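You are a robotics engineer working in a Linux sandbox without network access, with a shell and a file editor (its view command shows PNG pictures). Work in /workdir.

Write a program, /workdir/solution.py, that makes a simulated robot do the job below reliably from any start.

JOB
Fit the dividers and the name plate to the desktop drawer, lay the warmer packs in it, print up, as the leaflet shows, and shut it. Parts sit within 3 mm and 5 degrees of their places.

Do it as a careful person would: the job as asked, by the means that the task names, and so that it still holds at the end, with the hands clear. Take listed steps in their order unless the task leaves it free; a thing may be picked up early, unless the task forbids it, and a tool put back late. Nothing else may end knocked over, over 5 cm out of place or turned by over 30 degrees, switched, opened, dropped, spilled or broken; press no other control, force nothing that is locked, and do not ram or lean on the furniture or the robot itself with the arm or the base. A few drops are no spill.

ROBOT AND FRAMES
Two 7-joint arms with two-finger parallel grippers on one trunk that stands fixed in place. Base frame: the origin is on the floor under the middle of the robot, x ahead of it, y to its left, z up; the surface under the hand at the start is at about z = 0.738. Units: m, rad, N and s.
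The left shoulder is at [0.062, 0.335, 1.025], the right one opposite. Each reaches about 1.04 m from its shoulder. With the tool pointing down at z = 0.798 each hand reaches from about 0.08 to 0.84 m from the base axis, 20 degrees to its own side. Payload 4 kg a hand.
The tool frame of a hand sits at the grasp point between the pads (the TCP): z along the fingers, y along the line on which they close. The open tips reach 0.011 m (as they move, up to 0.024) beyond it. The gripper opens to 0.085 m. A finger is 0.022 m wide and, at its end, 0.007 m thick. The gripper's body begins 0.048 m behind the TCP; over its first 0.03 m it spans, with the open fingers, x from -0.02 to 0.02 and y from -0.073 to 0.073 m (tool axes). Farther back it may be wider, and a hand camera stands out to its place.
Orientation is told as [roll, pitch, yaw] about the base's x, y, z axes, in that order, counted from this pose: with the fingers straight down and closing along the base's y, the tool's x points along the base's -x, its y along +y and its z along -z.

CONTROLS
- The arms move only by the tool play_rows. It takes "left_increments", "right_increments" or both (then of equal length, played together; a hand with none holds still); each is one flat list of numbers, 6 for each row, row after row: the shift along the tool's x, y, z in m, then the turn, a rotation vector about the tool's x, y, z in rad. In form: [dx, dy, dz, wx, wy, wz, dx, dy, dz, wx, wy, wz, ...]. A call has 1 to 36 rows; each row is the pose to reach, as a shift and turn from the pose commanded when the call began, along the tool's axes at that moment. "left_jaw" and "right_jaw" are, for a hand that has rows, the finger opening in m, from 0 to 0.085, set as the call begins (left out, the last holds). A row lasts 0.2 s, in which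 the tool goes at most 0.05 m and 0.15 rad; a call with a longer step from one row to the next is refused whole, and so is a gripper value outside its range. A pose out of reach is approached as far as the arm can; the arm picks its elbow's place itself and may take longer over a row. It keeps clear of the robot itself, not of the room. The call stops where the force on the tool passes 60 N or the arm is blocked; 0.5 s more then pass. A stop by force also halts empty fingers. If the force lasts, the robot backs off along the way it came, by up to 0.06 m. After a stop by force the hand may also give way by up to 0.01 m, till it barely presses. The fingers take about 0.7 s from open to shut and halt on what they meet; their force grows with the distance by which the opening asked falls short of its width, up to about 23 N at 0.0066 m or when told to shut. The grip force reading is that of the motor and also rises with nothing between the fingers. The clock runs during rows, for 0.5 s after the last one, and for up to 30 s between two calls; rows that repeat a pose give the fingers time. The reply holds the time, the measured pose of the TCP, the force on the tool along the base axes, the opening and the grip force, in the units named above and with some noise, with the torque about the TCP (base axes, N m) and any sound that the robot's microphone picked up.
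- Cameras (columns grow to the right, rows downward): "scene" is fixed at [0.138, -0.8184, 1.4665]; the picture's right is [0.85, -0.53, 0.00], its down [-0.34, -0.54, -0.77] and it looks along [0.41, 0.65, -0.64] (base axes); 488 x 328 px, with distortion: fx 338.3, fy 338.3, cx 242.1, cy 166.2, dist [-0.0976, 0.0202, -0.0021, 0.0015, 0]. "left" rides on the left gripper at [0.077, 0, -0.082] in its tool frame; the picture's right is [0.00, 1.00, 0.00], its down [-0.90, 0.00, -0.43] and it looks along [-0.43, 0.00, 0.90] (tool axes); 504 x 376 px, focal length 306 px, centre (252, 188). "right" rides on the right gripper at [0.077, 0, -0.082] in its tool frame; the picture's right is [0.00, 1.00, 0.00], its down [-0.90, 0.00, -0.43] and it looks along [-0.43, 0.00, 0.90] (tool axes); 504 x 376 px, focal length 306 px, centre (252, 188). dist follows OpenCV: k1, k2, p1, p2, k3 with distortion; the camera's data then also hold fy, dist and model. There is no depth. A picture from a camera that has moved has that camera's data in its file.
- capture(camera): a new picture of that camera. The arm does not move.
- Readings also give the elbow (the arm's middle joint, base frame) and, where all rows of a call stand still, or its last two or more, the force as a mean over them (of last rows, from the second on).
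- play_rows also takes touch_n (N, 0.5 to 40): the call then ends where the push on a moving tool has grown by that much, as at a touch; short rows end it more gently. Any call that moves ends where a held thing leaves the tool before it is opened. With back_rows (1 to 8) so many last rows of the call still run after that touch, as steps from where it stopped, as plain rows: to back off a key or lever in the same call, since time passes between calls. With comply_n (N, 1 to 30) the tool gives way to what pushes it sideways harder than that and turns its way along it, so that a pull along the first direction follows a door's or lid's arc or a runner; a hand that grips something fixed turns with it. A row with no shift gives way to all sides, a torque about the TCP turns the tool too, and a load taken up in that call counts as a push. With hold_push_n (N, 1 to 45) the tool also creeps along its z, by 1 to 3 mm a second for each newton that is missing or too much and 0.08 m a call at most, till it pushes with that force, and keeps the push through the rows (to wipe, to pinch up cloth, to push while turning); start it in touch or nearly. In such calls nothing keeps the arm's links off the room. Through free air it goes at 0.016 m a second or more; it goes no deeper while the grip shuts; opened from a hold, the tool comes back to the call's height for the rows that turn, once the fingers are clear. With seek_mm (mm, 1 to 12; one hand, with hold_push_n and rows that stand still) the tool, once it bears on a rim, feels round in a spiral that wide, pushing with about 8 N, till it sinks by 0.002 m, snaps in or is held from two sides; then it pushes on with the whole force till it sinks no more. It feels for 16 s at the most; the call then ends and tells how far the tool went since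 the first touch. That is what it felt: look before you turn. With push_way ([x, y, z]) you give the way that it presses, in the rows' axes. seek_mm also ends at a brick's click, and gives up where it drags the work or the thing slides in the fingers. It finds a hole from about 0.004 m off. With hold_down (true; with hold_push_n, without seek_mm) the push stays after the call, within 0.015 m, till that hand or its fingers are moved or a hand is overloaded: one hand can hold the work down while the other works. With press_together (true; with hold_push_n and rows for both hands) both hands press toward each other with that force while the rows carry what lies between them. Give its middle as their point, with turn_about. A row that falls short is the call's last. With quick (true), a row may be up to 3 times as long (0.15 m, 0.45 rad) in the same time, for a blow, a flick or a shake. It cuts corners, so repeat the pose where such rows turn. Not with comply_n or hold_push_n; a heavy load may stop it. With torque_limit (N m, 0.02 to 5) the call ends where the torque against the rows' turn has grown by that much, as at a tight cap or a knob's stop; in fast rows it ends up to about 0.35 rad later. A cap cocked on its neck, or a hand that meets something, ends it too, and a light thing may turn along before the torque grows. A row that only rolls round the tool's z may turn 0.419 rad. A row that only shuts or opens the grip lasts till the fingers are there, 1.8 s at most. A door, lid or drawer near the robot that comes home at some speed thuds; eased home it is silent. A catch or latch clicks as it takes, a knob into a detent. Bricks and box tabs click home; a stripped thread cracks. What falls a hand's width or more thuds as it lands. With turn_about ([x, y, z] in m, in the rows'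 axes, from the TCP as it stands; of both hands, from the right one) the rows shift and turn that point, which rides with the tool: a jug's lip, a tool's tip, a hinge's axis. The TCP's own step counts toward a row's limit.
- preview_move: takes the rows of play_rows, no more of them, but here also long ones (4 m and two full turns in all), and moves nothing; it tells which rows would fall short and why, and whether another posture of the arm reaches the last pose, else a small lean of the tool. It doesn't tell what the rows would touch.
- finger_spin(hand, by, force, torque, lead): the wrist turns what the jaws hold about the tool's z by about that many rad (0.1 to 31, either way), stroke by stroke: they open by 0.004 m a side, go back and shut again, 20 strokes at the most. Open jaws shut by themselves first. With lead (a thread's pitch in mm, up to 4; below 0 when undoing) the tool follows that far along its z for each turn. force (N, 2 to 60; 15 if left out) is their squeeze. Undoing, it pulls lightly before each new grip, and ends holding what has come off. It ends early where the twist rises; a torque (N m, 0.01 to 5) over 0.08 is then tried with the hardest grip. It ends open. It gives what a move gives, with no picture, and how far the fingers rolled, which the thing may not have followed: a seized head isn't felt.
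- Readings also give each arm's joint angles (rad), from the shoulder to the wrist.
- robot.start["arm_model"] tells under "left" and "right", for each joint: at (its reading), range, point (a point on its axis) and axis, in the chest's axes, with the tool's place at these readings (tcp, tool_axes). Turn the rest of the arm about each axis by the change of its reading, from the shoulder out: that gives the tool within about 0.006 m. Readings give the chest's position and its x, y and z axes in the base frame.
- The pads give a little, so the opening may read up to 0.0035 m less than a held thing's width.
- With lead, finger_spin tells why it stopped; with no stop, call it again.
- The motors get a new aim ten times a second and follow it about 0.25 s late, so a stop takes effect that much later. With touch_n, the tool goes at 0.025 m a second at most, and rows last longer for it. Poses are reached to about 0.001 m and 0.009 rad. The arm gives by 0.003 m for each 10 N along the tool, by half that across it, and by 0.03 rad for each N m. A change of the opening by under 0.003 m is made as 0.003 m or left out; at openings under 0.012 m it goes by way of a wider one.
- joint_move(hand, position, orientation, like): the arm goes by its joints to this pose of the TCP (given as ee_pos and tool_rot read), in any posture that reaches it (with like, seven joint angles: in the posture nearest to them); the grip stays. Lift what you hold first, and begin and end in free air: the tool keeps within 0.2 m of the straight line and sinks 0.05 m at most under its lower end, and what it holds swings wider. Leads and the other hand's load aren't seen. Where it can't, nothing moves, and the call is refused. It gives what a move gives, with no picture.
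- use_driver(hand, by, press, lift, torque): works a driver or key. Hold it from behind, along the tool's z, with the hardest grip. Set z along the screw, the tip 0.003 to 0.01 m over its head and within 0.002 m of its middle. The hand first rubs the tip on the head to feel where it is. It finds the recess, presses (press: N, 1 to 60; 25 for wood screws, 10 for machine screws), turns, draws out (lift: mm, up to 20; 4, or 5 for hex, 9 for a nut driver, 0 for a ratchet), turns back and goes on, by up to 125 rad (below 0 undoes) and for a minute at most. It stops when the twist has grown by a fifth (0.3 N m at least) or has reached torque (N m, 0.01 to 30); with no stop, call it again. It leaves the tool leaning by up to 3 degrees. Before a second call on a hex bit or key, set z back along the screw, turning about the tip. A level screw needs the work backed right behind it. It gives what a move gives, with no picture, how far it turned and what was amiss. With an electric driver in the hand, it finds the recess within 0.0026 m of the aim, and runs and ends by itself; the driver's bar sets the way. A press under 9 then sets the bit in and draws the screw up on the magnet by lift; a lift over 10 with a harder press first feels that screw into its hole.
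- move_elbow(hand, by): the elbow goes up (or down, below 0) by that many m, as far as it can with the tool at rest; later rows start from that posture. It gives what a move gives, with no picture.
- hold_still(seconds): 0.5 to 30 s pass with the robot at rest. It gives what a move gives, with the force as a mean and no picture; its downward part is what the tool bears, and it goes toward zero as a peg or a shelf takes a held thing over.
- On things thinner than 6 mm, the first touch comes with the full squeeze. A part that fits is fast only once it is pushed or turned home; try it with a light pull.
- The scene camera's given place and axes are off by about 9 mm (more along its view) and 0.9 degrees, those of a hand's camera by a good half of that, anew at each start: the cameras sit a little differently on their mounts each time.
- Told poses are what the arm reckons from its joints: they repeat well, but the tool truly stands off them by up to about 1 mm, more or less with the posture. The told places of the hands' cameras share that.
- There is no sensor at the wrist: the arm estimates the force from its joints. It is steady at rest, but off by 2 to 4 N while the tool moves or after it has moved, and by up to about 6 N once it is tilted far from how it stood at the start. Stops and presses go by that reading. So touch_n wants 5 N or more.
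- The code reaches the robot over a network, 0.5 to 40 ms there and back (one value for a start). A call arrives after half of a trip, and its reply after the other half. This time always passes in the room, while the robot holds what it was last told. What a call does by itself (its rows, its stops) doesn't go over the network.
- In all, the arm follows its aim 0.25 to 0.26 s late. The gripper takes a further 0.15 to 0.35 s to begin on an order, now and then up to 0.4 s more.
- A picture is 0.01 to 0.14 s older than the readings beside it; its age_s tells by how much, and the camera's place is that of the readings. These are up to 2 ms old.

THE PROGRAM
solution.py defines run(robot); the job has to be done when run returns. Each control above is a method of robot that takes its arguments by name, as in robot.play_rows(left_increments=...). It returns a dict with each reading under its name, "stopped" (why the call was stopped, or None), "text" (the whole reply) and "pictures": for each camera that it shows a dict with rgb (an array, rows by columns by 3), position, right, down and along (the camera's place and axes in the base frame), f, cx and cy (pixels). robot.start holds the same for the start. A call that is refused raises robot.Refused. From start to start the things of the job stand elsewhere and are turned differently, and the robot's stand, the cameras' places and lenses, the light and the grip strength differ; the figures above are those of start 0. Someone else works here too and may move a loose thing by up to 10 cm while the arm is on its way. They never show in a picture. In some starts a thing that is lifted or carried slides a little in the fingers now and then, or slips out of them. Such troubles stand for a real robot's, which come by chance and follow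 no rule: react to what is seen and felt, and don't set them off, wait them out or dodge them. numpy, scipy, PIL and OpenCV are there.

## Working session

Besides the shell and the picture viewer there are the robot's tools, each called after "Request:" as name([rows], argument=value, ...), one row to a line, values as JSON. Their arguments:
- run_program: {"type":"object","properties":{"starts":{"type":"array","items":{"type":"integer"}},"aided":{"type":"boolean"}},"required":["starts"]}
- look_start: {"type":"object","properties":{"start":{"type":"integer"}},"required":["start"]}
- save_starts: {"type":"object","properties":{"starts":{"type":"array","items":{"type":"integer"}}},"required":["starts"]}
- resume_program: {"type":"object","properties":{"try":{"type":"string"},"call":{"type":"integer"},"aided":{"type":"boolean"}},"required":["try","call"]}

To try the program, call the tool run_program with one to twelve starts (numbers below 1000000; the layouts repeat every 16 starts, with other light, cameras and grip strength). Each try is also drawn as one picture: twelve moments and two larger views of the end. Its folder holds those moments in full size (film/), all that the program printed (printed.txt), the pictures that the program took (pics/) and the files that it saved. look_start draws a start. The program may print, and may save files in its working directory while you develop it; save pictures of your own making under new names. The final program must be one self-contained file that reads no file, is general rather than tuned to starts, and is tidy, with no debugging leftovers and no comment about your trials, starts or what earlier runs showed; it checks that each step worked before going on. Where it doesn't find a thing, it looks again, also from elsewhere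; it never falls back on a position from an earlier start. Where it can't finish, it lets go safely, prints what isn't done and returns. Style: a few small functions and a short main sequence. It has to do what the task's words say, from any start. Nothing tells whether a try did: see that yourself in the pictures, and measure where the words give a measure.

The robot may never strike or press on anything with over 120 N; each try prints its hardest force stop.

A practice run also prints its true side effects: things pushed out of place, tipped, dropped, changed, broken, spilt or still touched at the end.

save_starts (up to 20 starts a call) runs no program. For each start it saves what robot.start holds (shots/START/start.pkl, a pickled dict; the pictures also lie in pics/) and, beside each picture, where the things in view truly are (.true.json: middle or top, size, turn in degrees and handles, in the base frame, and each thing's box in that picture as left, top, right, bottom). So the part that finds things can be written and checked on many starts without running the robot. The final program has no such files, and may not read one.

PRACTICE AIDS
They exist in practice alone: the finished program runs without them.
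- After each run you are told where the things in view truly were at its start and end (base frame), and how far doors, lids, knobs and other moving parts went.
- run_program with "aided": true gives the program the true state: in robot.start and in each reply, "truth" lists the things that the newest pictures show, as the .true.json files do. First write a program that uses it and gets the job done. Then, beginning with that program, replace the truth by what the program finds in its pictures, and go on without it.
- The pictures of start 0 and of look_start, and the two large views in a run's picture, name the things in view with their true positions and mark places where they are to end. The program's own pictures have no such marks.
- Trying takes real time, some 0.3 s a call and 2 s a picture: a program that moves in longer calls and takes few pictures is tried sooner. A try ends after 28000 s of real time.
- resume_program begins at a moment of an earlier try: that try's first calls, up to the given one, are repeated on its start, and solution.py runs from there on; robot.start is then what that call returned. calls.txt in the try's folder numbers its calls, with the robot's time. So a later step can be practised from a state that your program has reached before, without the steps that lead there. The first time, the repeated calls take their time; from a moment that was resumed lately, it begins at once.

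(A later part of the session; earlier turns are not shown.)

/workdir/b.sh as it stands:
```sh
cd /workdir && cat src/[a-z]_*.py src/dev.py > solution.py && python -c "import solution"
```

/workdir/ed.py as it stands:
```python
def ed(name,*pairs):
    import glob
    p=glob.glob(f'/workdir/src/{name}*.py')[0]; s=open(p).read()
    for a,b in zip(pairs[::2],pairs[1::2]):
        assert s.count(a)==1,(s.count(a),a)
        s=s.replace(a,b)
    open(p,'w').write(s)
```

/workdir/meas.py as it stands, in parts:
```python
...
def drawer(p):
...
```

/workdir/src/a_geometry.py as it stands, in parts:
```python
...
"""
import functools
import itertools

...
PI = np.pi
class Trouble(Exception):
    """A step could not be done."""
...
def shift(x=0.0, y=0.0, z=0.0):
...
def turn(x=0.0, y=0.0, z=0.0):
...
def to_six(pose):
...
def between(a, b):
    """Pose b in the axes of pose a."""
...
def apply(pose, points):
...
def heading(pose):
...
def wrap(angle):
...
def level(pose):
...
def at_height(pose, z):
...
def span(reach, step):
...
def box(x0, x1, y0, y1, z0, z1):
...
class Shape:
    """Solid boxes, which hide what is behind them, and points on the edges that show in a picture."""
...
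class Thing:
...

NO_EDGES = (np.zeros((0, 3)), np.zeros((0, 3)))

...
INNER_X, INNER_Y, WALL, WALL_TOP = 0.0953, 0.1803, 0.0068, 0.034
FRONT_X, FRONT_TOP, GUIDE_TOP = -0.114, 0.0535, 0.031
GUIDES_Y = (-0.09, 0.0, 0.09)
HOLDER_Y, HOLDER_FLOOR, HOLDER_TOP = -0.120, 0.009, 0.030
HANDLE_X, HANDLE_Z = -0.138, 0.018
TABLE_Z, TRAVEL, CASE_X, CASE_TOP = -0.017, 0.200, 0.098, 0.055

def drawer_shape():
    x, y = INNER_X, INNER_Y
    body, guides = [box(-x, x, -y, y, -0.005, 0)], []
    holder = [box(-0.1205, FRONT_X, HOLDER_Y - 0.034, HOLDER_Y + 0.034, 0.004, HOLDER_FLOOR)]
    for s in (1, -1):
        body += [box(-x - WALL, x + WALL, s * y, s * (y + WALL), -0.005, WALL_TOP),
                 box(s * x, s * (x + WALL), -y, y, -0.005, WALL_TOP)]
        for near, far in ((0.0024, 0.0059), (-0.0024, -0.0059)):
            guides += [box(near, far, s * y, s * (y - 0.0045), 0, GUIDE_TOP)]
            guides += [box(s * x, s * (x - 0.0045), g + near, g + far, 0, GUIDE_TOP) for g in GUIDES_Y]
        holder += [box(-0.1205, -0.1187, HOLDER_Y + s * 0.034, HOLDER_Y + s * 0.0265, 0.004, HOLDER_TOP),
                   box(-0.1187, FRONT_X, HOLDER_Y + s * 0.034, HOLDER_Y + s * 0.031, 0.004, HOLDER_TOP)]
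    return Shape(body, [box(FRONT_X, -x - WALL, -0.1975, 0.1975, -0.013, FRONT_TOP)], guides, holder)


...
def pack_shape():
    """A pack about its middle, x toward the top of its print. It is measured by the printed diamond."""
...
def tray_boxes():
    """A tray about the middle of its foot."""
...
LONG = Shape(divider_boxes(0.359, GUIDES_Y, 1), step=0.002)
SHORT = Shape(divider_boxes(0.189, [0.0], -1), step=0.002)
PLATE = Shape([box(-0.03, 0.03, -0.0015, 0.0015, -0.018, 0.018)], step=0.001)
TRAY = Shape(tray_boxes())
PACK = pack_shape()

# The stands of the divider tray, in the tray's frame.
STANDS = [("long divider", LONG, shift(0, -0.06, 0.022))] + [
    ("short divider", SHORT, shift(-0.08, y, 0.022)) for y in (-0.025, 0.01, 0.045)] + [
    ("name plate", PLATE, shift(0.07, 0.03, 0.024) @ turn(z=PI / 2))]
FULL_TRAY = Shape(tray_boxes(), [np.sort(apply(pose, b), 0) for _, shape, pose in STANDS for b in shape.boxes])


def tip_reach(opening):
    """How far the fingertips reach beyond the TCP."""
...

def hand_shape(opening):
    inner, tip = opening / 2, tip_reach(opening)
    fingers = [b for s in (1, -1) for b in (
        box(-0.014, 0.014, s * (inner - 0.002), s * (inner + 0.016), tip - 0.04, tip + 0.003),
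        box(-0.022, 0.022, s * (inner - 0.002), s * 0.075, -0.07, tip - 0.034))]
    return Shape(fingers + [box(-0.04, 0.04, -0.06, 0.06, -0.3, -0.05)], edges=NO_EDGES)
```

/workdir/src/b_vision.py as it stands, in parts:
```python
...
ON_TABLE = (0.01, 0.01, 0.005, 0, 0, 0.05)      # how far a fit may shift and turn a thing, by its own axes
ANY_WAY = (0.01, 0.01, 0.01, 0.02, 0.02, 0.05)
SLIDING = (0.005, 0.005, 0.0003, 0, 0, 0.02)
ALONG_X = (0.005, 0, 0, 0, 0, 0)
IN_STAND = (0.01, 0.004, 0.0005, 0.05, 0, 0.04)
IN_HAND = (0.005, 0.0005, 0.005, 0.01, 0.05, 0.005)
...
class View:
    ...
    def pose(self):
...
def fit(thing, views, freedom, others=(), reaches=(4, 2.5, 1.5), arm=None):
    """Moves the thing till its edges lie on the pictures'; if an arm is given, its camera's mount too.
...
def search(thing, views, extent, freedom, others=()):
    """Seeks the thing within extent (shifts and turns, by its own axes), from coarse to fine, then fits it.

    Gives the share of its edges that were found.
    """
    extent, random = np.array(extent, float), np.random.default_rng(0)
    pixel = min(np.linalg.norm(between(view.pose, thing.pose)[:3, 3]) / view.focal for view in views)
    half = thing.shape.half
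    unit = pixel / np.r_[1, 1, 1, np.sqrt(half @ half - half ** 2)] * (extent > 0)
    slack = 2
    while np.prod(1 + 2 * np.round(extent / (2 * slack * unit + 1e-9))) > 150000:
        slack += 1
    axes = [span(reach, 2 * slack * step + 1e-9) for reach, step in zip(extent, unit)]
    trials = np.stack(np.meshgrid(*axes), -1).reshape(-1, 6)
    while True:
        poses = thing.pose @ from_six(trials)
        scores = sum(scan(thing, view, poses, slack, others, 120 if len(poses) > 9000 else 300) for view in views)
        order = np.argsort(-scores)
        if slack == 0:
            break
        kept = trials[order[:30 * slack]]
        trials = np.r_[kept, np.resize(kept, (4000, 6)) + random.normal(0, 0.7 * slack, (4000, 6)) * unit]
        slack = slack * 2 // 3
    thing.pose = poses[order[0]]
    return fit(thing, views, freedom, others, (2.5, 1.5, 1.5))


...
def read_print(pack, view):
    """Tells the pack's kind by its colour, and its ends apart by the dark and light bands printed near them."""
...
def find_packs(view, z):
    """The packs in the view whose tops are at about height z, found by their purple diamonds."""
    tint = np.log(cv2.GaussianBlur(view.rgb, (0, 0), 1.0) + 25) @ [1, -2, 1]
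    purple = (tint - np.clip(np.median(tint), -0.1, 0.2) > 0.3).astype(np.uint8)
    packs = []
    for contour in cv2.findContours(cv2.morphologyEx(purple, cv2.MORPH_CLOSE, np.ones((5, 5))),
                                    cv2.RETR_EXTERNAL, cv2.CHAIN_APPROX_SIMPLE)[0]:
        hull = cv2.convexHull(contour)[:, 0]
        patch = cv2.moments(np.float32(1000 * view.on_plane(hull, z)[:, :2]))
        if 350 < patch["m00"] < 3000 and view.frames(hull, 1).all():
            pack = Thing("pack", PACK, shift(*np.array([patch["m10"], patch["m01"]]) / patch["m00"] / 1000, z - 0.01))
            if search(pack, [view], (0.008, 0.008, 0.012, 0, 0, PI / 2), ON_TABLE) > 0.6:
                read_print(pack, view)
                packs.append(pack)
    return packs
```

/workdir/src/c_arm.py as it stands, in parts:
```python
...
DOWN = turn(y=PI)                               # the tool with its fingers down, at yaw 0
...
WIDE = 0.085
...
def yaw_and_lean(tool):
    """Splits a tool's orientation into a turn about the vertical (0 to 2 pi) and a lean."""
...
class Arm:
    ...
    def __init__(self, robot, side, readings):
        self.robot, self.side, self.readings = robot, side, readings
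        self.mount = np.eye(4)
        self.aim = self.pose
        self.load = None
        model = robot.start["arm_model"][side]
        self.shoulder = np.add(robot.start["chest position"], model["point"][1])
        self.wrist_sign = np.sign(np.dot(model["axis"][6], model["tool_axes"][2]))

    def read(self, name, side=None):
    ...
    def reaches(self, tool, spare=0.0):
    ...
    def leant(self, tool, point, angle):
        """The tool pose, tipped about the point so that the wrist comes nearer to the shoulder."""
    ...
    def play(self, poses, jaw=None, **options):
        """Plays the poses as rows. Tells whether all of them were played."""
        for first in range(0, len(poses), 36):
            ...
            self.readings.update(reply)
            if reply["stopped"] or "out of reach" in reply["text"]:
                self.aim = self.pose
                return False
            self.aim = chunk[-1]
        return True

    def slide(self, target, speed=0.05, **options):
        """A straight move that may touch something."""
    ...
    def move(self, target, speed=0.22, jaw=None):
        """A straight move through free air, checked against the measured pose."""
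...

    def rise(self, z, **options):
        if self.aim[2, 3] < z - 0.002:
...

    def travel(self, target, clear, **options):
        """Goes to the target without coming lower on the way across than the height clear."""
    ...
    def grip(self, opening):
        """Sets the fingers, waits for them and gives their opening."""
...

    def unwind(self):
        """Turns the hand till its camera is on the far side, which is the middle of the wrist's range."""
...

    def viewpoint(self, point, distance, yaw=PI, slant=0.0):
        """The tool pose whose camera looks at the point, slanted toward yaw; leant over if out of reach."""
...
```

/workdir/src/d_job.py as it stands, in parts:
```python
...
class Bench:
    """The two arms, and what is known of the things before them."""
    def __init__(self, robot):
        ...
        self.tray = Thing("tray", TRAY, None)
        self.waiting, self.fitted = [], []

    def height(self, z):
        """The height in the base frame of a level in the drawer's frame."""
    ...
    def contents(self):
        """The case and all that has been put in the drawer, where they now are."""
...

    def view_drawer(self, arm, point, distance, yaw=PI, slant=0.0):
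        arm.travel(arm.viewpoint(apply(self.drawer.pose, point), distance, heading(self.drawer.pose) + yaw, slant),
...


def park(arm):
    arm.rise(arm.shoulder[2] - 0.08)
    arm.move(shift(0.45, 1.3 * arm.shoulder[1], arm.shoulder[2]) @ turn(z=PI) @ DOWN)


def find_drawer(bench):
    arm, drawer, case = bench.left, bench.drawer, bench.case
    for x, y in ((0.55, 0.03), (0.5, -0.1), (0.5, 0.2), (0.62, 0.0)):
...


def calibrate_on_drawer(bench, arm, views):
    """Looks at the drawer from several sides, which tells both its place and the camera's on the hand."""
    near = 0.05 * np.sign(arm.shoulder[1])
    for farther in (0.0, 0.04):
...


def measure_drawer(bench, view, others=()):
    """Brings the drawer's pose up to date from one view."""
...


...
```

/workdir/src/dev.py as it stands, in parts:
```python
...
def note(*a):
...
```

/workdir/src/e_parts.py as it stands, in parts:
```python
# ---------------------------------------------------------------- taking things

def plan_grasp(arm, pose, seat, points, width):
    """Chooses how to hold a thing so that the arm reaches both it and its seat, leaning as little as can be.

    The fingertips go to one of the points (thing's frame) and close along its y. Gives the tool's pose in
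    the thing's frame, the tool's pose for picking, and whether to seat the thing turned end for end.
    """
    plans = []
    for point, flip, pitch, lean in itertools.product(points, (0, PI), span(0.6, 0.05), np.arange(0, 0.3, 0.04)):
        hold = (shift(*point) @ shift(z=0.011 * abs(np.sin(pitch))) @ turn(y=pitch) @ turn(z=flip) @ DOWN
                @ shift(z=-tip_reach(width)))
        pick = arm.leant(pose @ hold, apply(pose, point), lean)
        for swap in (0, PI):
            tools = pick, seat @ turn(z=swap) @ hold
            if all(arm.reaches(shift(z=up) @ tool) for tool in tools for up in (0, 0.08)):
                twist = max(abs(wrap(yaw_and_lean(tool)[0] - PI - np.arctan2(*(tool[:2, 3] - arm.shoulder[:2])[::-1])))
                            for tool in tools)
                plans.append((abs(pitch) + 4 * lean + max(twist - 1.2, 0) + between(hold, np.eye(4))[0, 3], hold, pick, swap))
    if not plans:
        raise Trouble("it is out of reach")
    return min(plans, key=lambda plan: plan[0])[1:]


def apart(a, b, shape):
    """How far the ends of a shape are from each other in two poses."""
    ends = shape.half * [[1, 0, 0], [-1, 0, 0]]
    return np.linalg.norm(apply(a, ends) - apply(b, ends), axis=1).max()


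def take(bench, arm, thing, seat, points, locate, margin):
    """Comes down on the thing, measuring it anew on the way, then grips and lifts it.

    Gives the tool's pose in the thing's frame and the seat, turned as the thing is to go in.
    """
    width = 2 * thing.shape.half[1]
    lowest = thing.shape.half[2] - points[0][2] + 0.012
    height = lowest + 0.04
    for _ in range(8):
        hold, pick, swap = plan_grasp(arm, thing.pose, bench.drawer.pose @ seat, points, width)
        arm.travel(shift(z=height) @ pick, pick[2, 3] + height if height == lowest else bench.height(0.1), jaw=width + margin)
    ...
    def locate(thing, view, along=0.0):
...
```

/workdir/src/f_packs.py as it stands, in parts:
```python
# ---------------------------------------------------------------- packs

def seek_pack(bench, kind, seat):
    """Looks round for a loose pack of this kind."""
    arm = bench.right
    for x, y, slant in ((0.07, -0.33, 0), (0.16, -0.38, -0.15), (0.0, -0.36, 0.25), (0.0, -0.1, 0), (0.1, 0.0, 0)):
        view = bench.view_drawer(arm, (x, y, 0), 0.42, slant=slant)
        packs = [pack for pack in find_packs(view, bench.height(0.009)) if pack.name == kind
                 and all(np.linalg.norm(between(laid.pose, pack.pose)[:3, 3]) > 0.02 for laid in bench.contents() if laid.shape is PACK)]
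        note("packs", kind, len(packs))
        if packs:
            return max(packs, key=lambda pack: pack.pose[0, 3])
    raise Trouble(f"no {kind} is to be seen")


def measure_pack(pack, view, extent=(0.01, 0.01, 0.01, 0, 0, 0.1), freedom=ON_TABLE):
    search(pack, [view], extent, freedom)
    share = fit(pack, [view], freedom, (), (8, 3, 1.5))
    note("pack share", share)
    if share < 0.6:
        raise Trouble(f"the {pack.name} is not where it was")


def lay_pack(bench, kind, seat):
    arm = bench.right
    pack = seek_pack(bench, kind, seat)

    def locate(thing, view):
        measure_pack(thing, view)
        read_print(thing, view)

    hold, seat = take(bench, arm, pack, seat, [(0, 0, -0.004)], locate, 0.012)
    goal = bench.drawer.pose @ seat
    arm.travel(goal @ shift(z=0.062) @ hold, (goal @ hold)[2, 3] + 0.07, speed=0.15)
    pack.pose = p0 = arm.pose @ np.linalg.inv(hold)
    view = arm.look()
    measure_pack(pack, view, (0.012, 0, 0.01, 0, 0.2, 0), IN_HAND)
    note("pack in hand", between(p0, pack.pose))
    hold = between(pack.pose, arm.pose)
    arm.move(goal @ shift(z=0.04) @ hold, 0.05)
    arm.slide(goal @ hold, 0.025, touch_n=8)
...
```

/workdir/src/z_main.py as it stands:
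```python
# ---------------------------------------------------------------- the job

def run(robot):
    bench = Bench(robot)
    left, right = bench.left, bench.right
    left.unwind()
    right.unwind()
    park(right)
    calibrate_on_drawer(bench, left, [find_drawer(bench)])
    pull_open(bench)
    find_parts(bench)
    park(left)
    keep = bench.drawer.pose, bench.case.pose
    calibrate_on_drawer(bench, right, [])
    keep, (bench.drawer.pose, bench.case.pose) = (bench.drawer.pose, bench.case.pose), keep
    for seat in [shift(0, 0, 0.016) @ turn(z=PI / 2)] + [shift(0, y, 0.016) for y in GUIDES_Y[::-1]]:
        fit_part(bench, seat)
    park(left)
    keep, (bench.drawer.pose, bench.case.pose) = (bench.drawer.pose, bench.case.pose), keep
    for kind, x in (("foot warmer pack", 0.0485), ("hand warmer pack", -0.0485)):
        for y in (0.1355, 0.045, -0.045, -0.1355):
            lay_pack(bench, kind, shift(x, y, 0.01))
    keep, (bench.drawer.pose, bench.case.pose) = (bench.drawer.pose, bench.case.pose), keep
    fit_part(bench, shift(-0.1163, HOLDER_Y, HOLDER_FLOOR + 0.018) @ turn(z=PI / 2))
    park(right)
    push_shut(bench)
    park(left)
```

View /workdir/my/a.png

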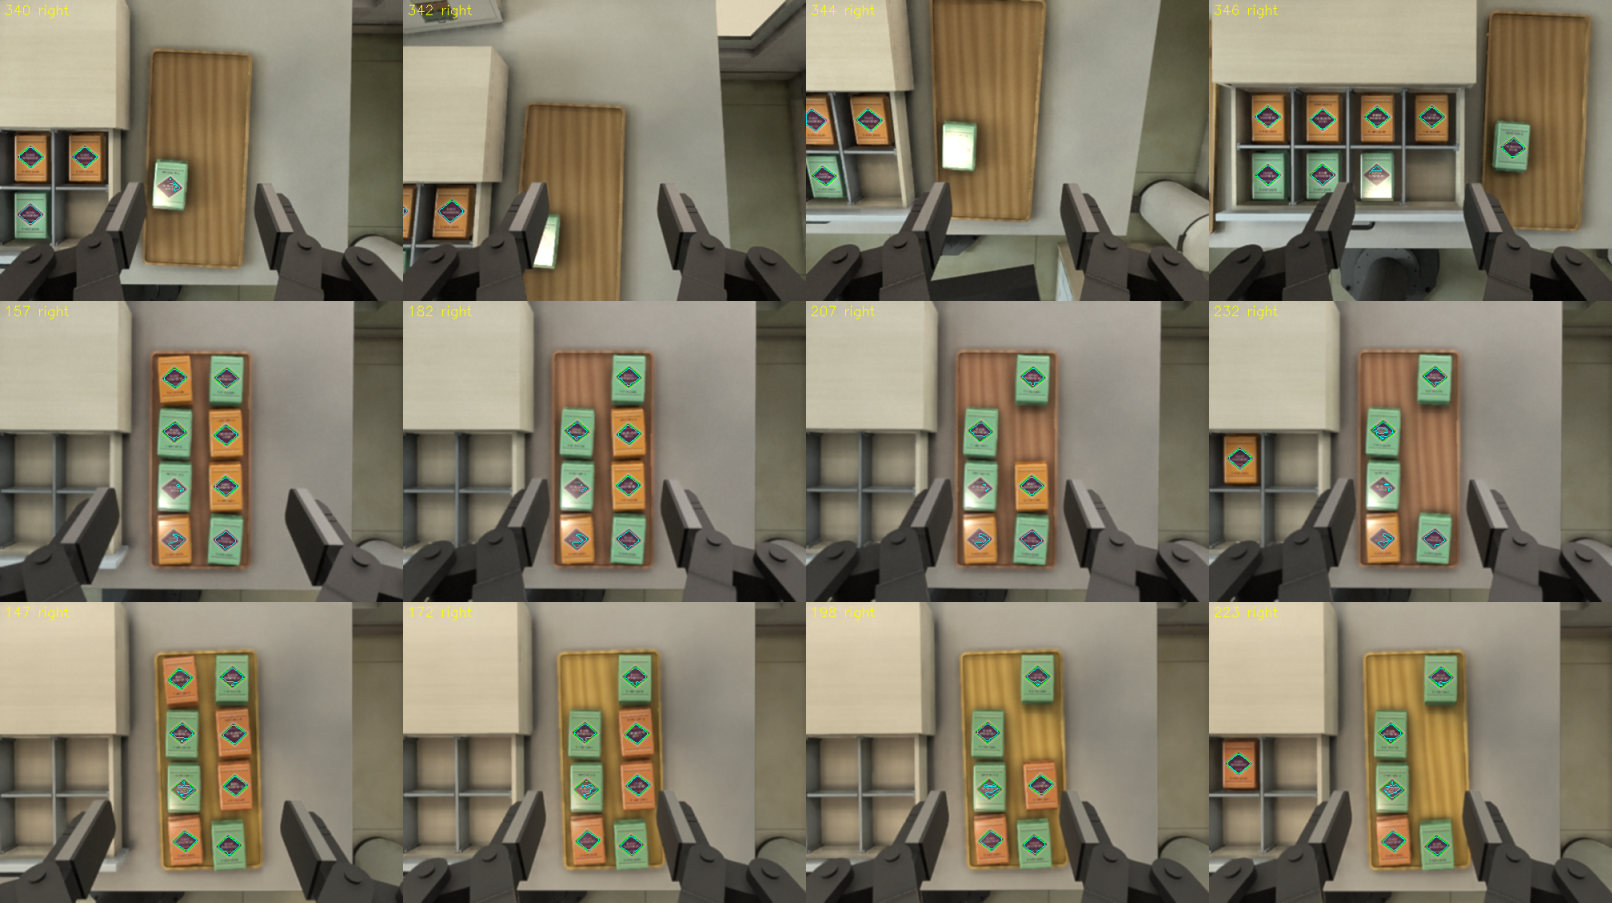

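```bash
cd /workdir && python - <<'E'
from ed import ed
ed('a_',"HANDLE_X, HANDLE_Z = -0.138, 0.018","HANDLE_X, HANDLE_Z, HANDLE_BAR = -0.134, 0.018, 0.008",
"def drawer_shape():","def drawer_shape(*parts):",
"    return Shape(body, [box(FRONT_X, -x - WALL, -0.1975, 0.1975, -0.013, FRONT_TOP)], guides, holder)",
"    return Shape(body, [box(FRONT_X, -x - WALL, -0.1975, 0.1975, -0.013, FRONT_TOP)], guides + placed(parts), holder)",
'''NO_EDGES = (''','''def placed(things):
    """The boxes of things that stand square to their frame."""
    return [np.sort(apply(thing.pose, b), 0) for thing in things for b in thing.shape.boxes]


def inside(points, things):
    """Whether any of the points lies within one of the things."""
    for thing in things:
        own = apply(np.linalg.inv(thing.pose), points)[:, None]
        if ((own > thing.shape.boxes[:, 0]) & (own < thing.shape.boxes[:, 1])).all(2).any():
            return True
    return False


NO_EDGES = (''',
'''STANDS = [("long divider", LONG, shift(0, -0.06, 0.022))] + [
    ("short divider", SHORT, shift(-0.08, y, 0.022)) for y in (-0.025, 0.01, 0.045)] + [
    ("name plate", PLATE, shift(0.07, 0.03, 0.024) @ turn(z=PI / 2))]
FULL_TRAY = Shape(tray_boxes(), [np.sort(apply(pose, b), 0) for _, shape, pose in STANDS for b in shape.boxes])
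''','''STANDS = [Thing("long divider", LONG, shift(0, -0.06, 0.022))] + [
    Thing("short divider", SHORT, shift(-0.08, y, 0.022)) for y in (-0.025, 0.01, 0.045)] + [
    Thing("name plate", PLATE, shift(0.07, 0.03, 0.024) @ turn(z=PI / 2))]
FULL_TRAY = Shape(tray_boxes(), placed(STANDS))

# Where things go, in the drawer's frame.
DIVIDER_SEATS = [Thing("long divider", LONG, shift(0, 0, 0.016) @ turn(z=PI / 2))] + [
    Thing("short divider", SHORT, shift(0, y, 0.016)) for y in GUIDES_Y[::-1]]
PACK_SEATS = [Thing(name, PACK, shift(x, y, 0.01)) for name, x in (("foot warmer pack", 0.0485), ("hand warmer pack", -0.0485))
              for y in (0.1355, 0.045, -0.045, -0.1355)]
PLATE_SEAT = Thing("name plate", PLATE, shift(-0.1163, HOLDER_Y, HOLDER_FLOOR + 0.018) @ turn(z=PI / 2))
DIVIDED_DRAWER = drawer_shape(*DIVIDER_SEATS)
''',"PACK = pack_shape()\n","PACK = pack_shape()\nTABLE = Shape([box(-1, 1, -1, 1, TABLE_Z - 0.3, TABLE_Z - 0.001)], edges=NO_EDGES)\n",
'''def hand_shape(opening):''','''def hand_points(opening):
    """Points on the fingers, the gripper's body and its camera, in the tool's frame."""
    inner, tip = opening / 2, tip_reach(opening)
    profile = ((0, 0.007), (0.004, 0.008), (0.008, 0.011), (0.013, 0.013), (0.022, 0.013), (0.032, 0.013), (0.048, 0.028))
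    fingers = [(x, side * (inner + share * thick), tip - back) for back, thick in profile
               for x in span(0.0105, 0.0035) for side in (1, -1) for share in (0, 0.3, 0.65, 1)]
    body = [(x, y, z) for x, z, half in ((-0.02, -0.048, 0.073), (0.02, -0.048, 0.073), (-0.04, -0.08, 0.04), (0.095, -0.07, 0.045))
            for y in np.linspace(-half, half, 7)]
    return np.array(fingers + body)


def hand_shape(opening):''')
ed('b_',"(0.008, 0.008, 0.012, 0, 0, PI / 2), ON_TABLE) > 0.6","(0.008, 0.008, 0, 0, 0, PI / 2), LYING) > 0.6",
"SLIDING = ","LYING = (0.01, 0.01, 0.03, 0.02, 0.02, 0.05)\nTUMBLED = (0.01, 0.01, 0.01, 0.1, 0.1, 0.1)\nSLIDING = ",
"    return fit(thing, views, freedom, others, (2.5, 1.5, 1.5))","    return fit(thing, views, freedom, others, (7, 4, 2, 1.5) if thing.shape is PACK else (2.5, 1.5, 1.5))")
ed('c_','''            if reply["stopped"] or "out of reach" in reply["text"]:
                self.aim = self.pose
                return False
''','''            if reply["stopped"] or "out of reach" in reply["text"]:
                self.aim = self.pose
                if "left the tool" in reply["text"]:
                    self.taken_from = None
                    raise Trouble("it slipped out of the fingers")
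                return False
''',"self.load = None","self.taken_from = None",
'''            self.aim = self.pose
        raise Trouble(f"the {self.side} hand does not get''','''            self.aim = self.pose
            if self.readings["stopped"]:
                break
        raise Trouble(f"the {self.side} hand does not get''',
'''    def rise(self''','''    def approach(self, target):
        """A slow move between things, which is to touch none of them."""
        if not self.slide(target, 0.025, touch_n=8):
            raise Trouble(f"the {self.side} fingers meet something")

    def rise(self''')
s=open('src/d_job.py').read()
a=s.index("def measure_drawer")
s=s[:a]+'''def measure_drawer(bench, views, others=()):
    """Brings the drawer's pose up to date: it slides at a light touch."""
    kept, slid = (Thing("drawer", bench.drawer.shape, bench.drawer.pose) for _ in range(2))
    others = bench.contents() + list(others)
    shares = fit(kept, views, SLIDING, others), search(slid, views, (0.015, 0.002, 0, 0, 0, 0), SLIDING, others) - 0.02
    note("measure drawer", views[0].arm.side, np.array(shares), between(bench.drawer.pose, kept.pose), between(bench.drawer.pose, slid.pose))
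    if max(shares) > 0.5:
        bench.drawer.pose = (kept, slid)[np.argmax(shares)].pose


def look_over(bench, arm):
    """Measures the drawer and its case from above."""
    arm.rise(bench.height(0.11))
    arm.grip(WIDE)
    view = bench.view_drawer(arm, (FRONT_X + bench.opening / 2, 0, 0.03), 0.3, slant=-0.1)
    measure_drawer(bench, [view])
    bench.case.pose = bench.drawer.pose @ shift(between(bench.drawer.pose, bench.case.pose)[0, 3])
    fit(bench.case, [view], ALONG_X, [bench.drawer])
    note("opening", bench.opening)


def slide_drawer(bench, opening):
    """Takes the drawer by its handle and eases it to one of its stops, so that the catch cannot snatch it."""
    def handle(way, back=0.0):
        return (bench.drawer.pose @ shift(HANDLE_X + way, 0, HANDLE_Z) @ turn(y=-0.5) @ turn(z=arm.sign * PI / 2) @ DOWN
                @ shift(z=0.008 - back - tip_reach(HANDLE_BAR)))

    way = bench.opening - opening
    if abs(way) < 0.0018:
        return
    arm = bench.left if apply(bench.drawer.pose, (-0.3, 0, 0))[1] < 0 else bench.right
    park(bench.other(arm))
    arm.travel(handle(0, 0.03), bench.height(0.11), jaw=0.016)
    arm.approach(handle(0))
    if abs(arm.grip(0) - HANDLE_BAR) > 0.004:
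        raise Trouble("the handle is not in the fingers")
    if abs(way) > 0.025:
        arm.slide(handle(way - np.sign(way) * 0.025), 0.025, touch_n=40)
    for beyond in np.arange(-0.001, 0.014, 0.0015):
        arm.slide(handle(way + np.sign(way) * beyond), 0.008)
        moved, force = np.array([arm.pose[:3, 3] - handle(0)[:3, 3], arm.read("ft_force")]) @ bench.drawer.pose[:3, 0]
        note("slide", moved, way, force)
        if -np.sign(way) * force > (6 if abs(moved) > abs(way) - 0.0015 else 42) or abs(moved) > abs(way) + 0.004:
            break
    arm.slide(handle(moved), 0.008)
    arm.grip(0.016)
    arm.slide(handle(moved, 0.03), 0.03)
    bench.drawer.pose = bench.drawer.pose @ shift(moved)
    look_over(bench, arm)
    park(arm)
    if abs(bench.opening - opening) > 0.0018:
        raise Trouble("the drawer does not go all the way")


'''
open('src/d_job.py','w').write(s)
ed('d_','''    def view_drawer(''','''    def other(self, arm):
        return self.right if arm is self.left else self.left

    def obstacles(self):
        return [self.drawer, Thing("table", TABLE, self.drawer.pose)] + self.contents() + self.waiting + self.packs

    def view_drawer(''',"self.waiting, self.fitted = [], []","self.waiting, self.packs, self.fitted = [], [], []\n        self.loose = None",
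"arm, drawer, case = bench.left,","arm, drawer, case = bench.right,","0.05 * np.sign(arm.shoulder[1])","0.05 * arm.sign",
'''    arm.rise(arm.shoulder[2] - 0.08)
    arm.move(shift(0.45, 1.3 * arm.shoulder[1], arm.shoulder[2]) @ turn(z=PI) @ DOWN)
''','''    rest = shift(0.45, 0.44 * arm.sign, arm.shoulder[2]) @ turn(z=PI) @ DOWN
    if not np.allclose(arm.aim, rest, atol=0.02):
        arm.rise(arm.shoulder[2] - 0.08)
        arm.move(rest)
''')
ed('c_',"        self.mount = np.eye(4)\n","        self.sign = 1 if side == \"left\" else -1\n        self.mount = np.eye(4)\n")
open('src/e_parts.py','w').write('''# ---------------------------------------------------------------- taking things

Grasp = collections.namedtuple("Grasp", "cost hold pick seat opening")

# Where the fingertips may go, in a thing's frame; the fingers close along its y.
GRIPS = {LONG: [(0, 0, -0.003)], SHORT: [(0.021, 0, -0.003), (-0.021, 0, -0.003)], PLATE: [(0, 0, 0.0125)],
         PACK: [(x, 0, -0.004) for x in span(0.02, 0.01)]}


def twist(arm, tool):
    """How far the wrist is from the middle of its range."""
    way = tool[:3, 3] - arm.shoulder
    return abs(wrap(yaw_and_lean(tool)[0] - PI - np.arctan2(way[1], way[0])))


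def plan_grasp(arm, thing, seats, obstacles):
    """Chooses how to hold a thing so that the arm reaches both it and one of the seats, leaning as little as can be.

    The grasp tells the tool's pose in the thing's frame (hold) and its pose for picking. None if there is no room.
    """
    width, grasps = 2 * thing.shape.half[1], []
    for point, flip, pitch in itertools.product(GRIPS[thing.shape], (0, PI), span(0.6, 0.05)):
        hold = (shift(*point) @ shift(z=0.011 * abs(np.sin(pitch))) @ turn(y=pitch) @ turn(z=flip) @ DOWN
                @ shift(z=-tip_reach(width)))
        for lean in np.arange(0, 0.3, 0.04):
            pick = arm.leant(thing.pose @ hold, apply(thing.pose, point), lean)
            if arm.reaches(pick) and arm.reaches(shift(z=0.08) @ pick):
                cost = abs(pitch) + 4 * lean + 20 * abs(point[0]) + between(hold, np.eye(4))[0, 3]
                grasps += [Grasp(cost + max(1.2, twist(arm, pick), twist(arm, seat @ hold)) - 10 * gap, hold, pick, seat, width + gap)
                           for seat in seats if arm.reaches(seat @ hold) and arm.reaches(shift(z=0.08) @ seat @ hold)
                           for gap in (0.014, 0.008, 0.003)]
                break
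    return next((grasp for grasp in sorted(grasps, key=lambda grasp: grasp.cost)
                 if not inside(apply(grasp.pick, hand_points(grasp.opening)), obstacles)), None)


def apart(a, b, shape):
    """How far the ends of a shape are from each other in two poses."""
    ends = shape.half * [[1, 0, 0], [-1, 0, 0]]
    return np.linalg.norm(apply(a, ends) - apply(b, ends), axis=1).max()


class NoRoom(Trouble):
    """The fingers cannot get at a thing."""


def take(bench, arm, thing, seats, locate):
    """Comes down on the thing, measuring it anew on the way, then grips and lifts it. Gives the grasp."""
    low = False
    for _ in range(8):
        grasp, before = plan_grasp(arm, thing, seats, bench.obstacles()), thing.pose
        if grasp is None:
            raise NoRoom(f"the fingers cannot get at the {thing.name}")
        depth = thing.shape.half[2] - GRIPS[thing.shape][0][2]
        hover = grasp.pick @ shift(z=-depth - (0.012 if low else 0.052))
        arm.travel(hover, 0 if low else bench.height(0.1), jaw=grasp.opening if low else grasp.opening + 0.01)
        locate(bench, arm, thing)
        note("located", thing.name, between(before, thing.pose), yaw_and_lean(grasp.pick)[1].round(2), grasp.opening)
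        steady = apart(before, thing.pose, thing.shape) < (0.004 if low else 0.015)
        if steady and low:
            break
        low = steady
    else:
        raise Trouble(f"the views of the {thing.name} do not agree")
    pick, width = thing.pose @ between(before, grasp.pick), 2 * thing.shape.half[1]
    arm.move(pick @ shift(z=-depth - 0.006), 0.05)
    arm.approach(pick)
    opening = arm.grip(width - 0.007)
    note("grip", opening, arm.read("grasp_force"), arm.read("ft_force"))
    if not max(width - 0.004, 0.0012) < opening < width + 0.003:
        raise Trouble(f"the {thing.name} is not in the fingers")
    arm.taken_from = pick
    arm.slide(shift(z=0.025) @ pick)
    return grasp


def both_ways(bench, seat):
    return [bench.drawer.pose @ seat.pose @ turn(z=swap) for swap in (0, PI)]


# ---------------------------------------------------------------- dividers and name plate

def find_parts(bench):
    arm, tray = bench.left, Thing("tray", FULL_TRAY, None)
    for x, y in ((0.08, 0.35), (0.0, 0.45), (0.2, 0.4)):
        tray.pose = bench.drawer.pose @ shift(x, y, TABLE_Z)
        view = bench.view_drawer(arm, (x - 0.02, y, 0), 0.48)
        share = search(tray, [view], (0.2, 0.15, 0, 0, 0, 0.5), ON_TABLE)
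        note("tray", share, tray.pose)
        if share > 0.6:
            bench.tray.pose = at_height(tray.pose, bench.height(TABLE_Z))
            bench.waiting = [Thing(stand.name, stand.shape, bench.tray.pose @ stand.pose) for stand in STANDS]
            return
    raise Trouble("the divider tray is not to be seen")


def locate_in_stand(bench, arm, part, along=0.0):
    share = search(part, [arm.look()], (along, 0.006, 0, 0, 0, 0.03), (along,) + IN_STAND[1:], bench.waiting + [bench.tray])
    note("part", share)
    part.pose = level(part.pose)
    if share < 0.6:
        raise Trouble(f"the {part.name} is not in its stand")


def watch(bench, arm, seat):
    """Sets the arm's camera where it sees the seat from the front and from its own side."""
    distance, yaw = (0.3, 0.6) if seat.shape is PLATE else (0.39, 1.05)
    point = apply(bench.drawer.pose @ seat.pose, (0, 0, 0.03))
    arm.travel(arm.viewpoint(point, distance, heading(bench.drawer.pose) - arm.sign * yaw, 0.85), bench.height(0.2), jaw=WIDE)


class Watcher:
    """The camera of an arm at rest, with its place made to agree with the drawer's pose as the other arm sees it."""

    def __init__(self, bench, arm, part):
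        self.first, seen = arm.look(), Thing("drawer", bench.drawer.shape, bench.drawer.pose)
        share = fit(seen, [self.first], (0.002, 0.002, 0.002, 0.003, 0.003, 0.004), bench.contents() + [part])
        note("side", share, between(bench.drawer.pose, seen.pose))
        self.correction = bench.drawer.pose @ np.linalg.inv(seen.pose)
        self.first.told = self.correction @ self.first.told

    def look(self):
        view = self.first.arm.look()
        view.told = self.correction @ view.told
        return view


def insert(bench, arm, part, seat, hold):
    """Lowers the held part into its guides. If an end catches, which tilts the part, it lifts it and aims anew."""
    entry, checked, released = (0.021, 0.0165, 0.0165) if part.shape is PLATE else (0.034, 0.02, -0.001)
    along = 0.0
    for across in (0, 0, 0.0012, -0.0012, 0.002, -0.002):
        arm.move(bench.drawer.pose @ shift(z=entry + 0.028) @ seat @ hold, 0.08)
        part.pose = p0 = arm.pose @ np.linalg.inv(hold)
        own = arm.look()
        measure_drawer(bench, [own], [part])
        things, watcher = [bench.drawer] + bench.contents(), Watcher(bench, bench.other(arm), part)
        share = search(part, [own, watcher.first], (0.01, 0, 0.01, 0, 0.15, 0), IN_HAND, things)
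        note("in hand", share, between(p0, part.pose))
        hold, goal = between(part.pose, arm.pose), bench.drawer.pose @ seat
        arm.slide(goal @ shift(along, across, entry + 0.004) @ hold, 0.025, touch_n=10)
        arm.slide(goal @ shift(along, across, checked) @ hold, 0.015, touch_n=10)
        part.pose = meant = goal @ shift(along, across, checked)
        share = search(part, [watcher.look()], (0, 0, 0.012, 0, 0.2, 0), (0.0005, 0.0005, 0.005, 0, 0.05, 0), things)
        slip = to_six(between(meant, part.pose))
        note("entered", share, between(meant, part.pose), between(meant, arm.pose @ np.linalg.inv(hold)), arm.read("ft_force"))
        if slip[2] + abs(slip[4]) * part.shape.half[0] < 0.001 + 0.3 * (entry - checked) and arm.read("ft_force")[2] < 8:
            arm.slide(shift(z=released - checked) @ at_height(arm.pose, arm.aim[2, 3]), 0.015, touch_n=10)
            note("down", between(goal, arm.pose @ np.linalg.inv(hold)), arm.read("ft_force"))
            return watcher
        note("RETRY insert")
        hold, along = between(part.pose, arm.pose), along + 0.0008 * np.sign(slip[4])
        arm.slide(shift(z=0.02) @ arm.aim)
    raise Trouble(f"the {part.name} does not go into its guides")


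def fit_part(bench, seat):
    """Takes the next part from its stand with one hand and seats it, while the other hand's camera watches."""
    slide_drawer(bench, TRAVEL)
    arm, part = bench.left, bench.loose or bench.waiting.pop(0)
    bench.loose = part
    arm.travel(arm.viewpoint(part.pose[:3, 3], 0.15 + 1.4 * part.shape.half[0], heading(bench.tray.pose) + PI, 0.1),
               bench.height(0.13), jaw=WIDE)
    watch(bench, bench.other(arm), seat)
    locate_in_stand(bench, arm, part, 0.012)
    grasp = take(bench, arm, part, both_ways(bench, seat), locate_in_stand)
    arm.travel(shift(z=0.07) @ grasp.seat @ grasp.hold, (grasp.seat @ grasp.hold)[2, 3] + 0.08, speed=0.12)
    place = between(bench.drawer.pose, grasp.seat)
    watcher = insert(bench, arm, part, place, grasp.hold)
    arm.release(0.015)
    arm.slide(shift(z=0.05) @ arm.aim)
    views = [arm.look(), watcher.look()]
    measure_drawer(bench, views, [Thing(part.name, part.shape, bench.drawer.pose @ place)])
    part.pose = bench.drawer.pose @ place
    share = search(part, views, (0, 0.006, 0.02, 0, 0.1, 0), ANY_WAY, [bench.drawer] + bench.contents())
    note("SEATED", part.name, share, between(bench.drawer.pose @ place, part.pose))
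    if share < 0.5 or apart(bench.drawer.pose @ place, part.pose, part.shape) > 0.003:
        raise Trouble(f"the {part.name} does not sit in its place")
    bench.loose = None
    bench.fitted.append(seat)


def press_home(bench, arm, x, y, z):
    """Presses down on a point of the drawer's frame with shut fingers. Gives how much too high they stay."""
    tool = bench.drawer.pose @ shift(x, y, z + tip_reach(0)) @ turn(z=PI) @ DOWN
    arm.travel(shift(z=0.025) @ tool, bench.height(0.09), jaw=0)
    for push in (8, 25):
        arm.slide(shift(z=-0.0004 * push) @ tool, 0.012, touch_n=push)
        high = arm.pose[2, 3] - tool[2, 3]
        note("press", high, arm.read("ft_force"))
        if high < 0.002:
            break
    arm.slide(shift(z=0.03) @ tool)
    return high


def press_dividers(bench):
    """Fingers that brush a divider can draw it up, so all are pressed down where they cross."""
    for y in GUIDES_Y[::-1]:
        arm = bench.left if apply(bench.drawer.pose, (0, y, 0))[1] > -0.1 else bench.right
        park(bench.other(arm))
        if press_home(bench, arm, 0, y, 0.032) > 0.003:
            raise Trouble("a divider does not go down")


''')
ed('c_','''    def unwind(self):''','''    def release(self, opening):
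        self.taken_from = None
        return self.grip(opening)

    def unwind(self):''')
ed('a_',"import functools\n","import collections\nimport functools\n")
open('src/f_packs.py','w').write('''# ---------------------------------------------------------------- packs

def gap(a, b):
    return np.linalg.norm(a.pose[:2, 3] - b.pose[:2, 3])


def seek_pack(bench, name):
    """Looks round for a loose pack of this kind; first for the one that was last handled, if it is not laid yet."""
    arm = bench.right
    spots = [(0.07, -0.33), (0.1, -0.5), (0.05, -0.15), (0.2, -0.3), (-0.08, -0.35), (0.0, 0.05)]
    if bench.loose:
        x, y = between(bench.drawer.pose, arm.pose)[:2, 3]
        spots = [(x, y), (x + 0.03, y - 0.12)] + spots
    near, seen = Thing("hand", None, arm.pose if bench.loose else shift(2, -0.3)), []
    for x, y in spots:
        view = bench.view_drawer(arm, (x, y, 0), 0.42)
        laid = [thing for thing in bench.contents() if thing.shape is PACK]
        seen += [pack for pack in find_packs(view, bench.height(0.012)) if all(gap(pack, known) > 0.02 for known in laid + seen)]
        wanted = [pack for pack in seen if pack.name == name]
        note("packs", name, len(wanted), len(seen))
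        if wanted:
            bench.loose = min(wanted, key=lambda pack: gap(pack, near))
            bench.packs = [pack for pack in seen if pack is not bench.loose]
            return bench.loose
    raise Trouble(f"no {name} is to be seen")


def locate_pack(bench, arm, pack):
    """Measures a pack from close by, and from beside that place if glare hides its print."""
    start, expected = arm.aim, pack.pose
    for aside in (0, 0.05, -0.05):
        if aside:
            arm.move(shift(z=0.05) @ start)
            arm.move(shift(z=0.05) @ start @ shift(y=aside))
        view, pack.pose = arm.look(), expected
        share = search(pack, [view], (0.015, 0.015, 0.012, 0, 0, 0.15), LYING)
        note("pack share", share)
        if share > 0.7:
            read_print(pack, view)
            if pack.pose[2, 2] > np.cos(0.06):
                pack.pose = level(pack.pose)
            return view
    raise Trouble(f"the {pack.name} is not where it was")


def lay_pack(bench, seat):
    slide_drawer(bench, TRAVEL)
    arm, pack = bench.right, seek_pack(bench, seat.name)
    grasp = take(bench, arm, pack, both_ways(bench, seat), locate_pack)
    place = between(bench.drawer.pose, grasp.seat)
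    arm.travel(shift(z=0.062) @ grasp.seat @ grasp.hold, (grasp.seat @ grasp.hold)[2, 3] + 0.07, speed=0.15)
    view, pack.pose = arm.look(), arm.pose @ np.linalg.inv(grasp.hold)
    p0 = pack.pose
    share = search(pack, [view], (0.015, 0, 0.012, 0, 0.4, 0), IN_HAND)
    note("pack in hand", share, between(p0, pack.pose))
    if share < 0.7:
        raise Trouble(f"the {pack.name} is not to be seen in the fingers")
    measure_drawer(bench, [view], [pack])
    tool = bench.drawer.pose @ place @ between(pack.pose, arm.pose)
    arm.move(shift(z=0.058) @ tool, 0.05)
    arm.slide(tool, 0.025, touch_n=8)
    note("pack down", between(tool, arm.pose), arm.read("ft_force"))
    if arm.pose[2, 3] > tool[2, 3] + 0.012:
        raise Trouble(f"the {pack.name} does not go into its cell")
    note("open", arm.release(0.058), arm.read("ft_force"))
    arm.slide(shift(z=0.018) @ arm.aim, 0.03)
    arm.grip(0.052)
    arm.slide(shift(z=0.05) @ arm.aim, 0.08)
    pack.pose = bench.drawer.pose @ place
    measure_drawer(bench, [locate_pack(bench, arm, pack)], [pack])
    miss = between(bench.drawer.pose @ place, pack.pose)
    note("LAID", pack.name, miss)
    if np.linalg.norm(miss[:2, 3]) > 0.0025 or abs(miss[2, 3]) > 0.005 or abs(miss[0, 0]) < np.cos(0.07):
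        raise Trouble(f"the {pack.name} does not lie in its place")
    bench.loose = None
    bench.fitted.append(seat)


''')
open('src/z_main.py','w').write('''# ---------------------------------------------------------------- the job

def get_ready(bench):
    bench.left.unwind()
    bench.right.unwind()
    park(bench.left)
    calibrate_on_drawer(bench, bench.right, [find_drawer(bench)])
    park(bench.right)
    calibrate_on_drawer(bench, bench.left, [])
    find_parts(bench)


def check_cells(bench):
    bench.drawer.shape, bench.fitted = DIVIDED_DRAWER, []
    park(bench.left)
    look_over(bench, bench.right)


def let_go(bench):
    """Puts back whatever a hand still holds, and lifts the hands clear."""
    for arm in (bench.left, bench.right):
        with contextlib.suppress(Trouble):
            if arm.taken_from is not None:
                arm.slide(shift(z=0.02) @ arm.pose)
                arm.travel(shift(z=0.03) @ arm.taken_from, bench.height(0.12), speed=0.12)
                arm.slide(arm.taken_from, 0.02, touch_n=8)
        if bench.drawer.pose is not None and arm.pose[2, 3] < bench.height(0.12):
            arm.aim = arm.pose
            arm.release(max(arm.read("opening") + 0.003, 0.016))
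            arm.slide(arm.pose @ shift(z=-0.03), 0.03, touch_n=25)
            arm.slide(at_height(arm.pose, max(arm.pose[2, 3], bench.height(0.12))), 0.1)


def persist(bench, step, *details):
    """Does a step; after a mishap it lets go and begins the step anew."""
    for tries_left in range(5, -1, -1):
        try:
            return step(bench, *details)
        except Trouble as trouble:
            note("RETRY", step.__name__, trouble)
            let_go(bench)
            if not tries_left or step is fit_part:
                raise


def run(robot):
    bench = Bench(robot)
    steps = ([("find the drawer and its parts", get_ready)]
             + [(f"fit the {seat.name}", fit_part, seat) for seat in DIVIDER_SEATS]
             + [("measure the cells", check_cells)]
             + [(f"lay a {seat.name}", lay_pack, seat) for seat in PACK_SEATS]
             + [("press the dividers home", press_dividers), ("fit the name plate", fit_part, PLATE_SEAT),
                ("shut the drawer", slide_drawer, 0.0)])
    try:
        while steps:
            persist(bench, *steps[0][1:])
            steps.pop(0)
    except Trouble as trouble:
        print(f"Stopped: {trouble}. Not done: {', '.join(step[0] for step in steps)}.")
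        if bench.loose:
            p = between(bench.drawer.pose, bench.left.pose if steps[0][1] is fit_part else bench.right.pose)[:3, 3] * [1, 1, 0]
            arm = bench.left if steps[0][1] is fit_part else bench.right
            park(bench.other(arm))
            for yaw, slant in ((PI, 0), (PI / 2, 0.5), (1.5 * PI, 0.5), (PI, -0.5)):
                bench.view_drawer(arm, p, 0.36, yaw, slant)
''')
E
sh b.sh
```

```text
(no output)
```

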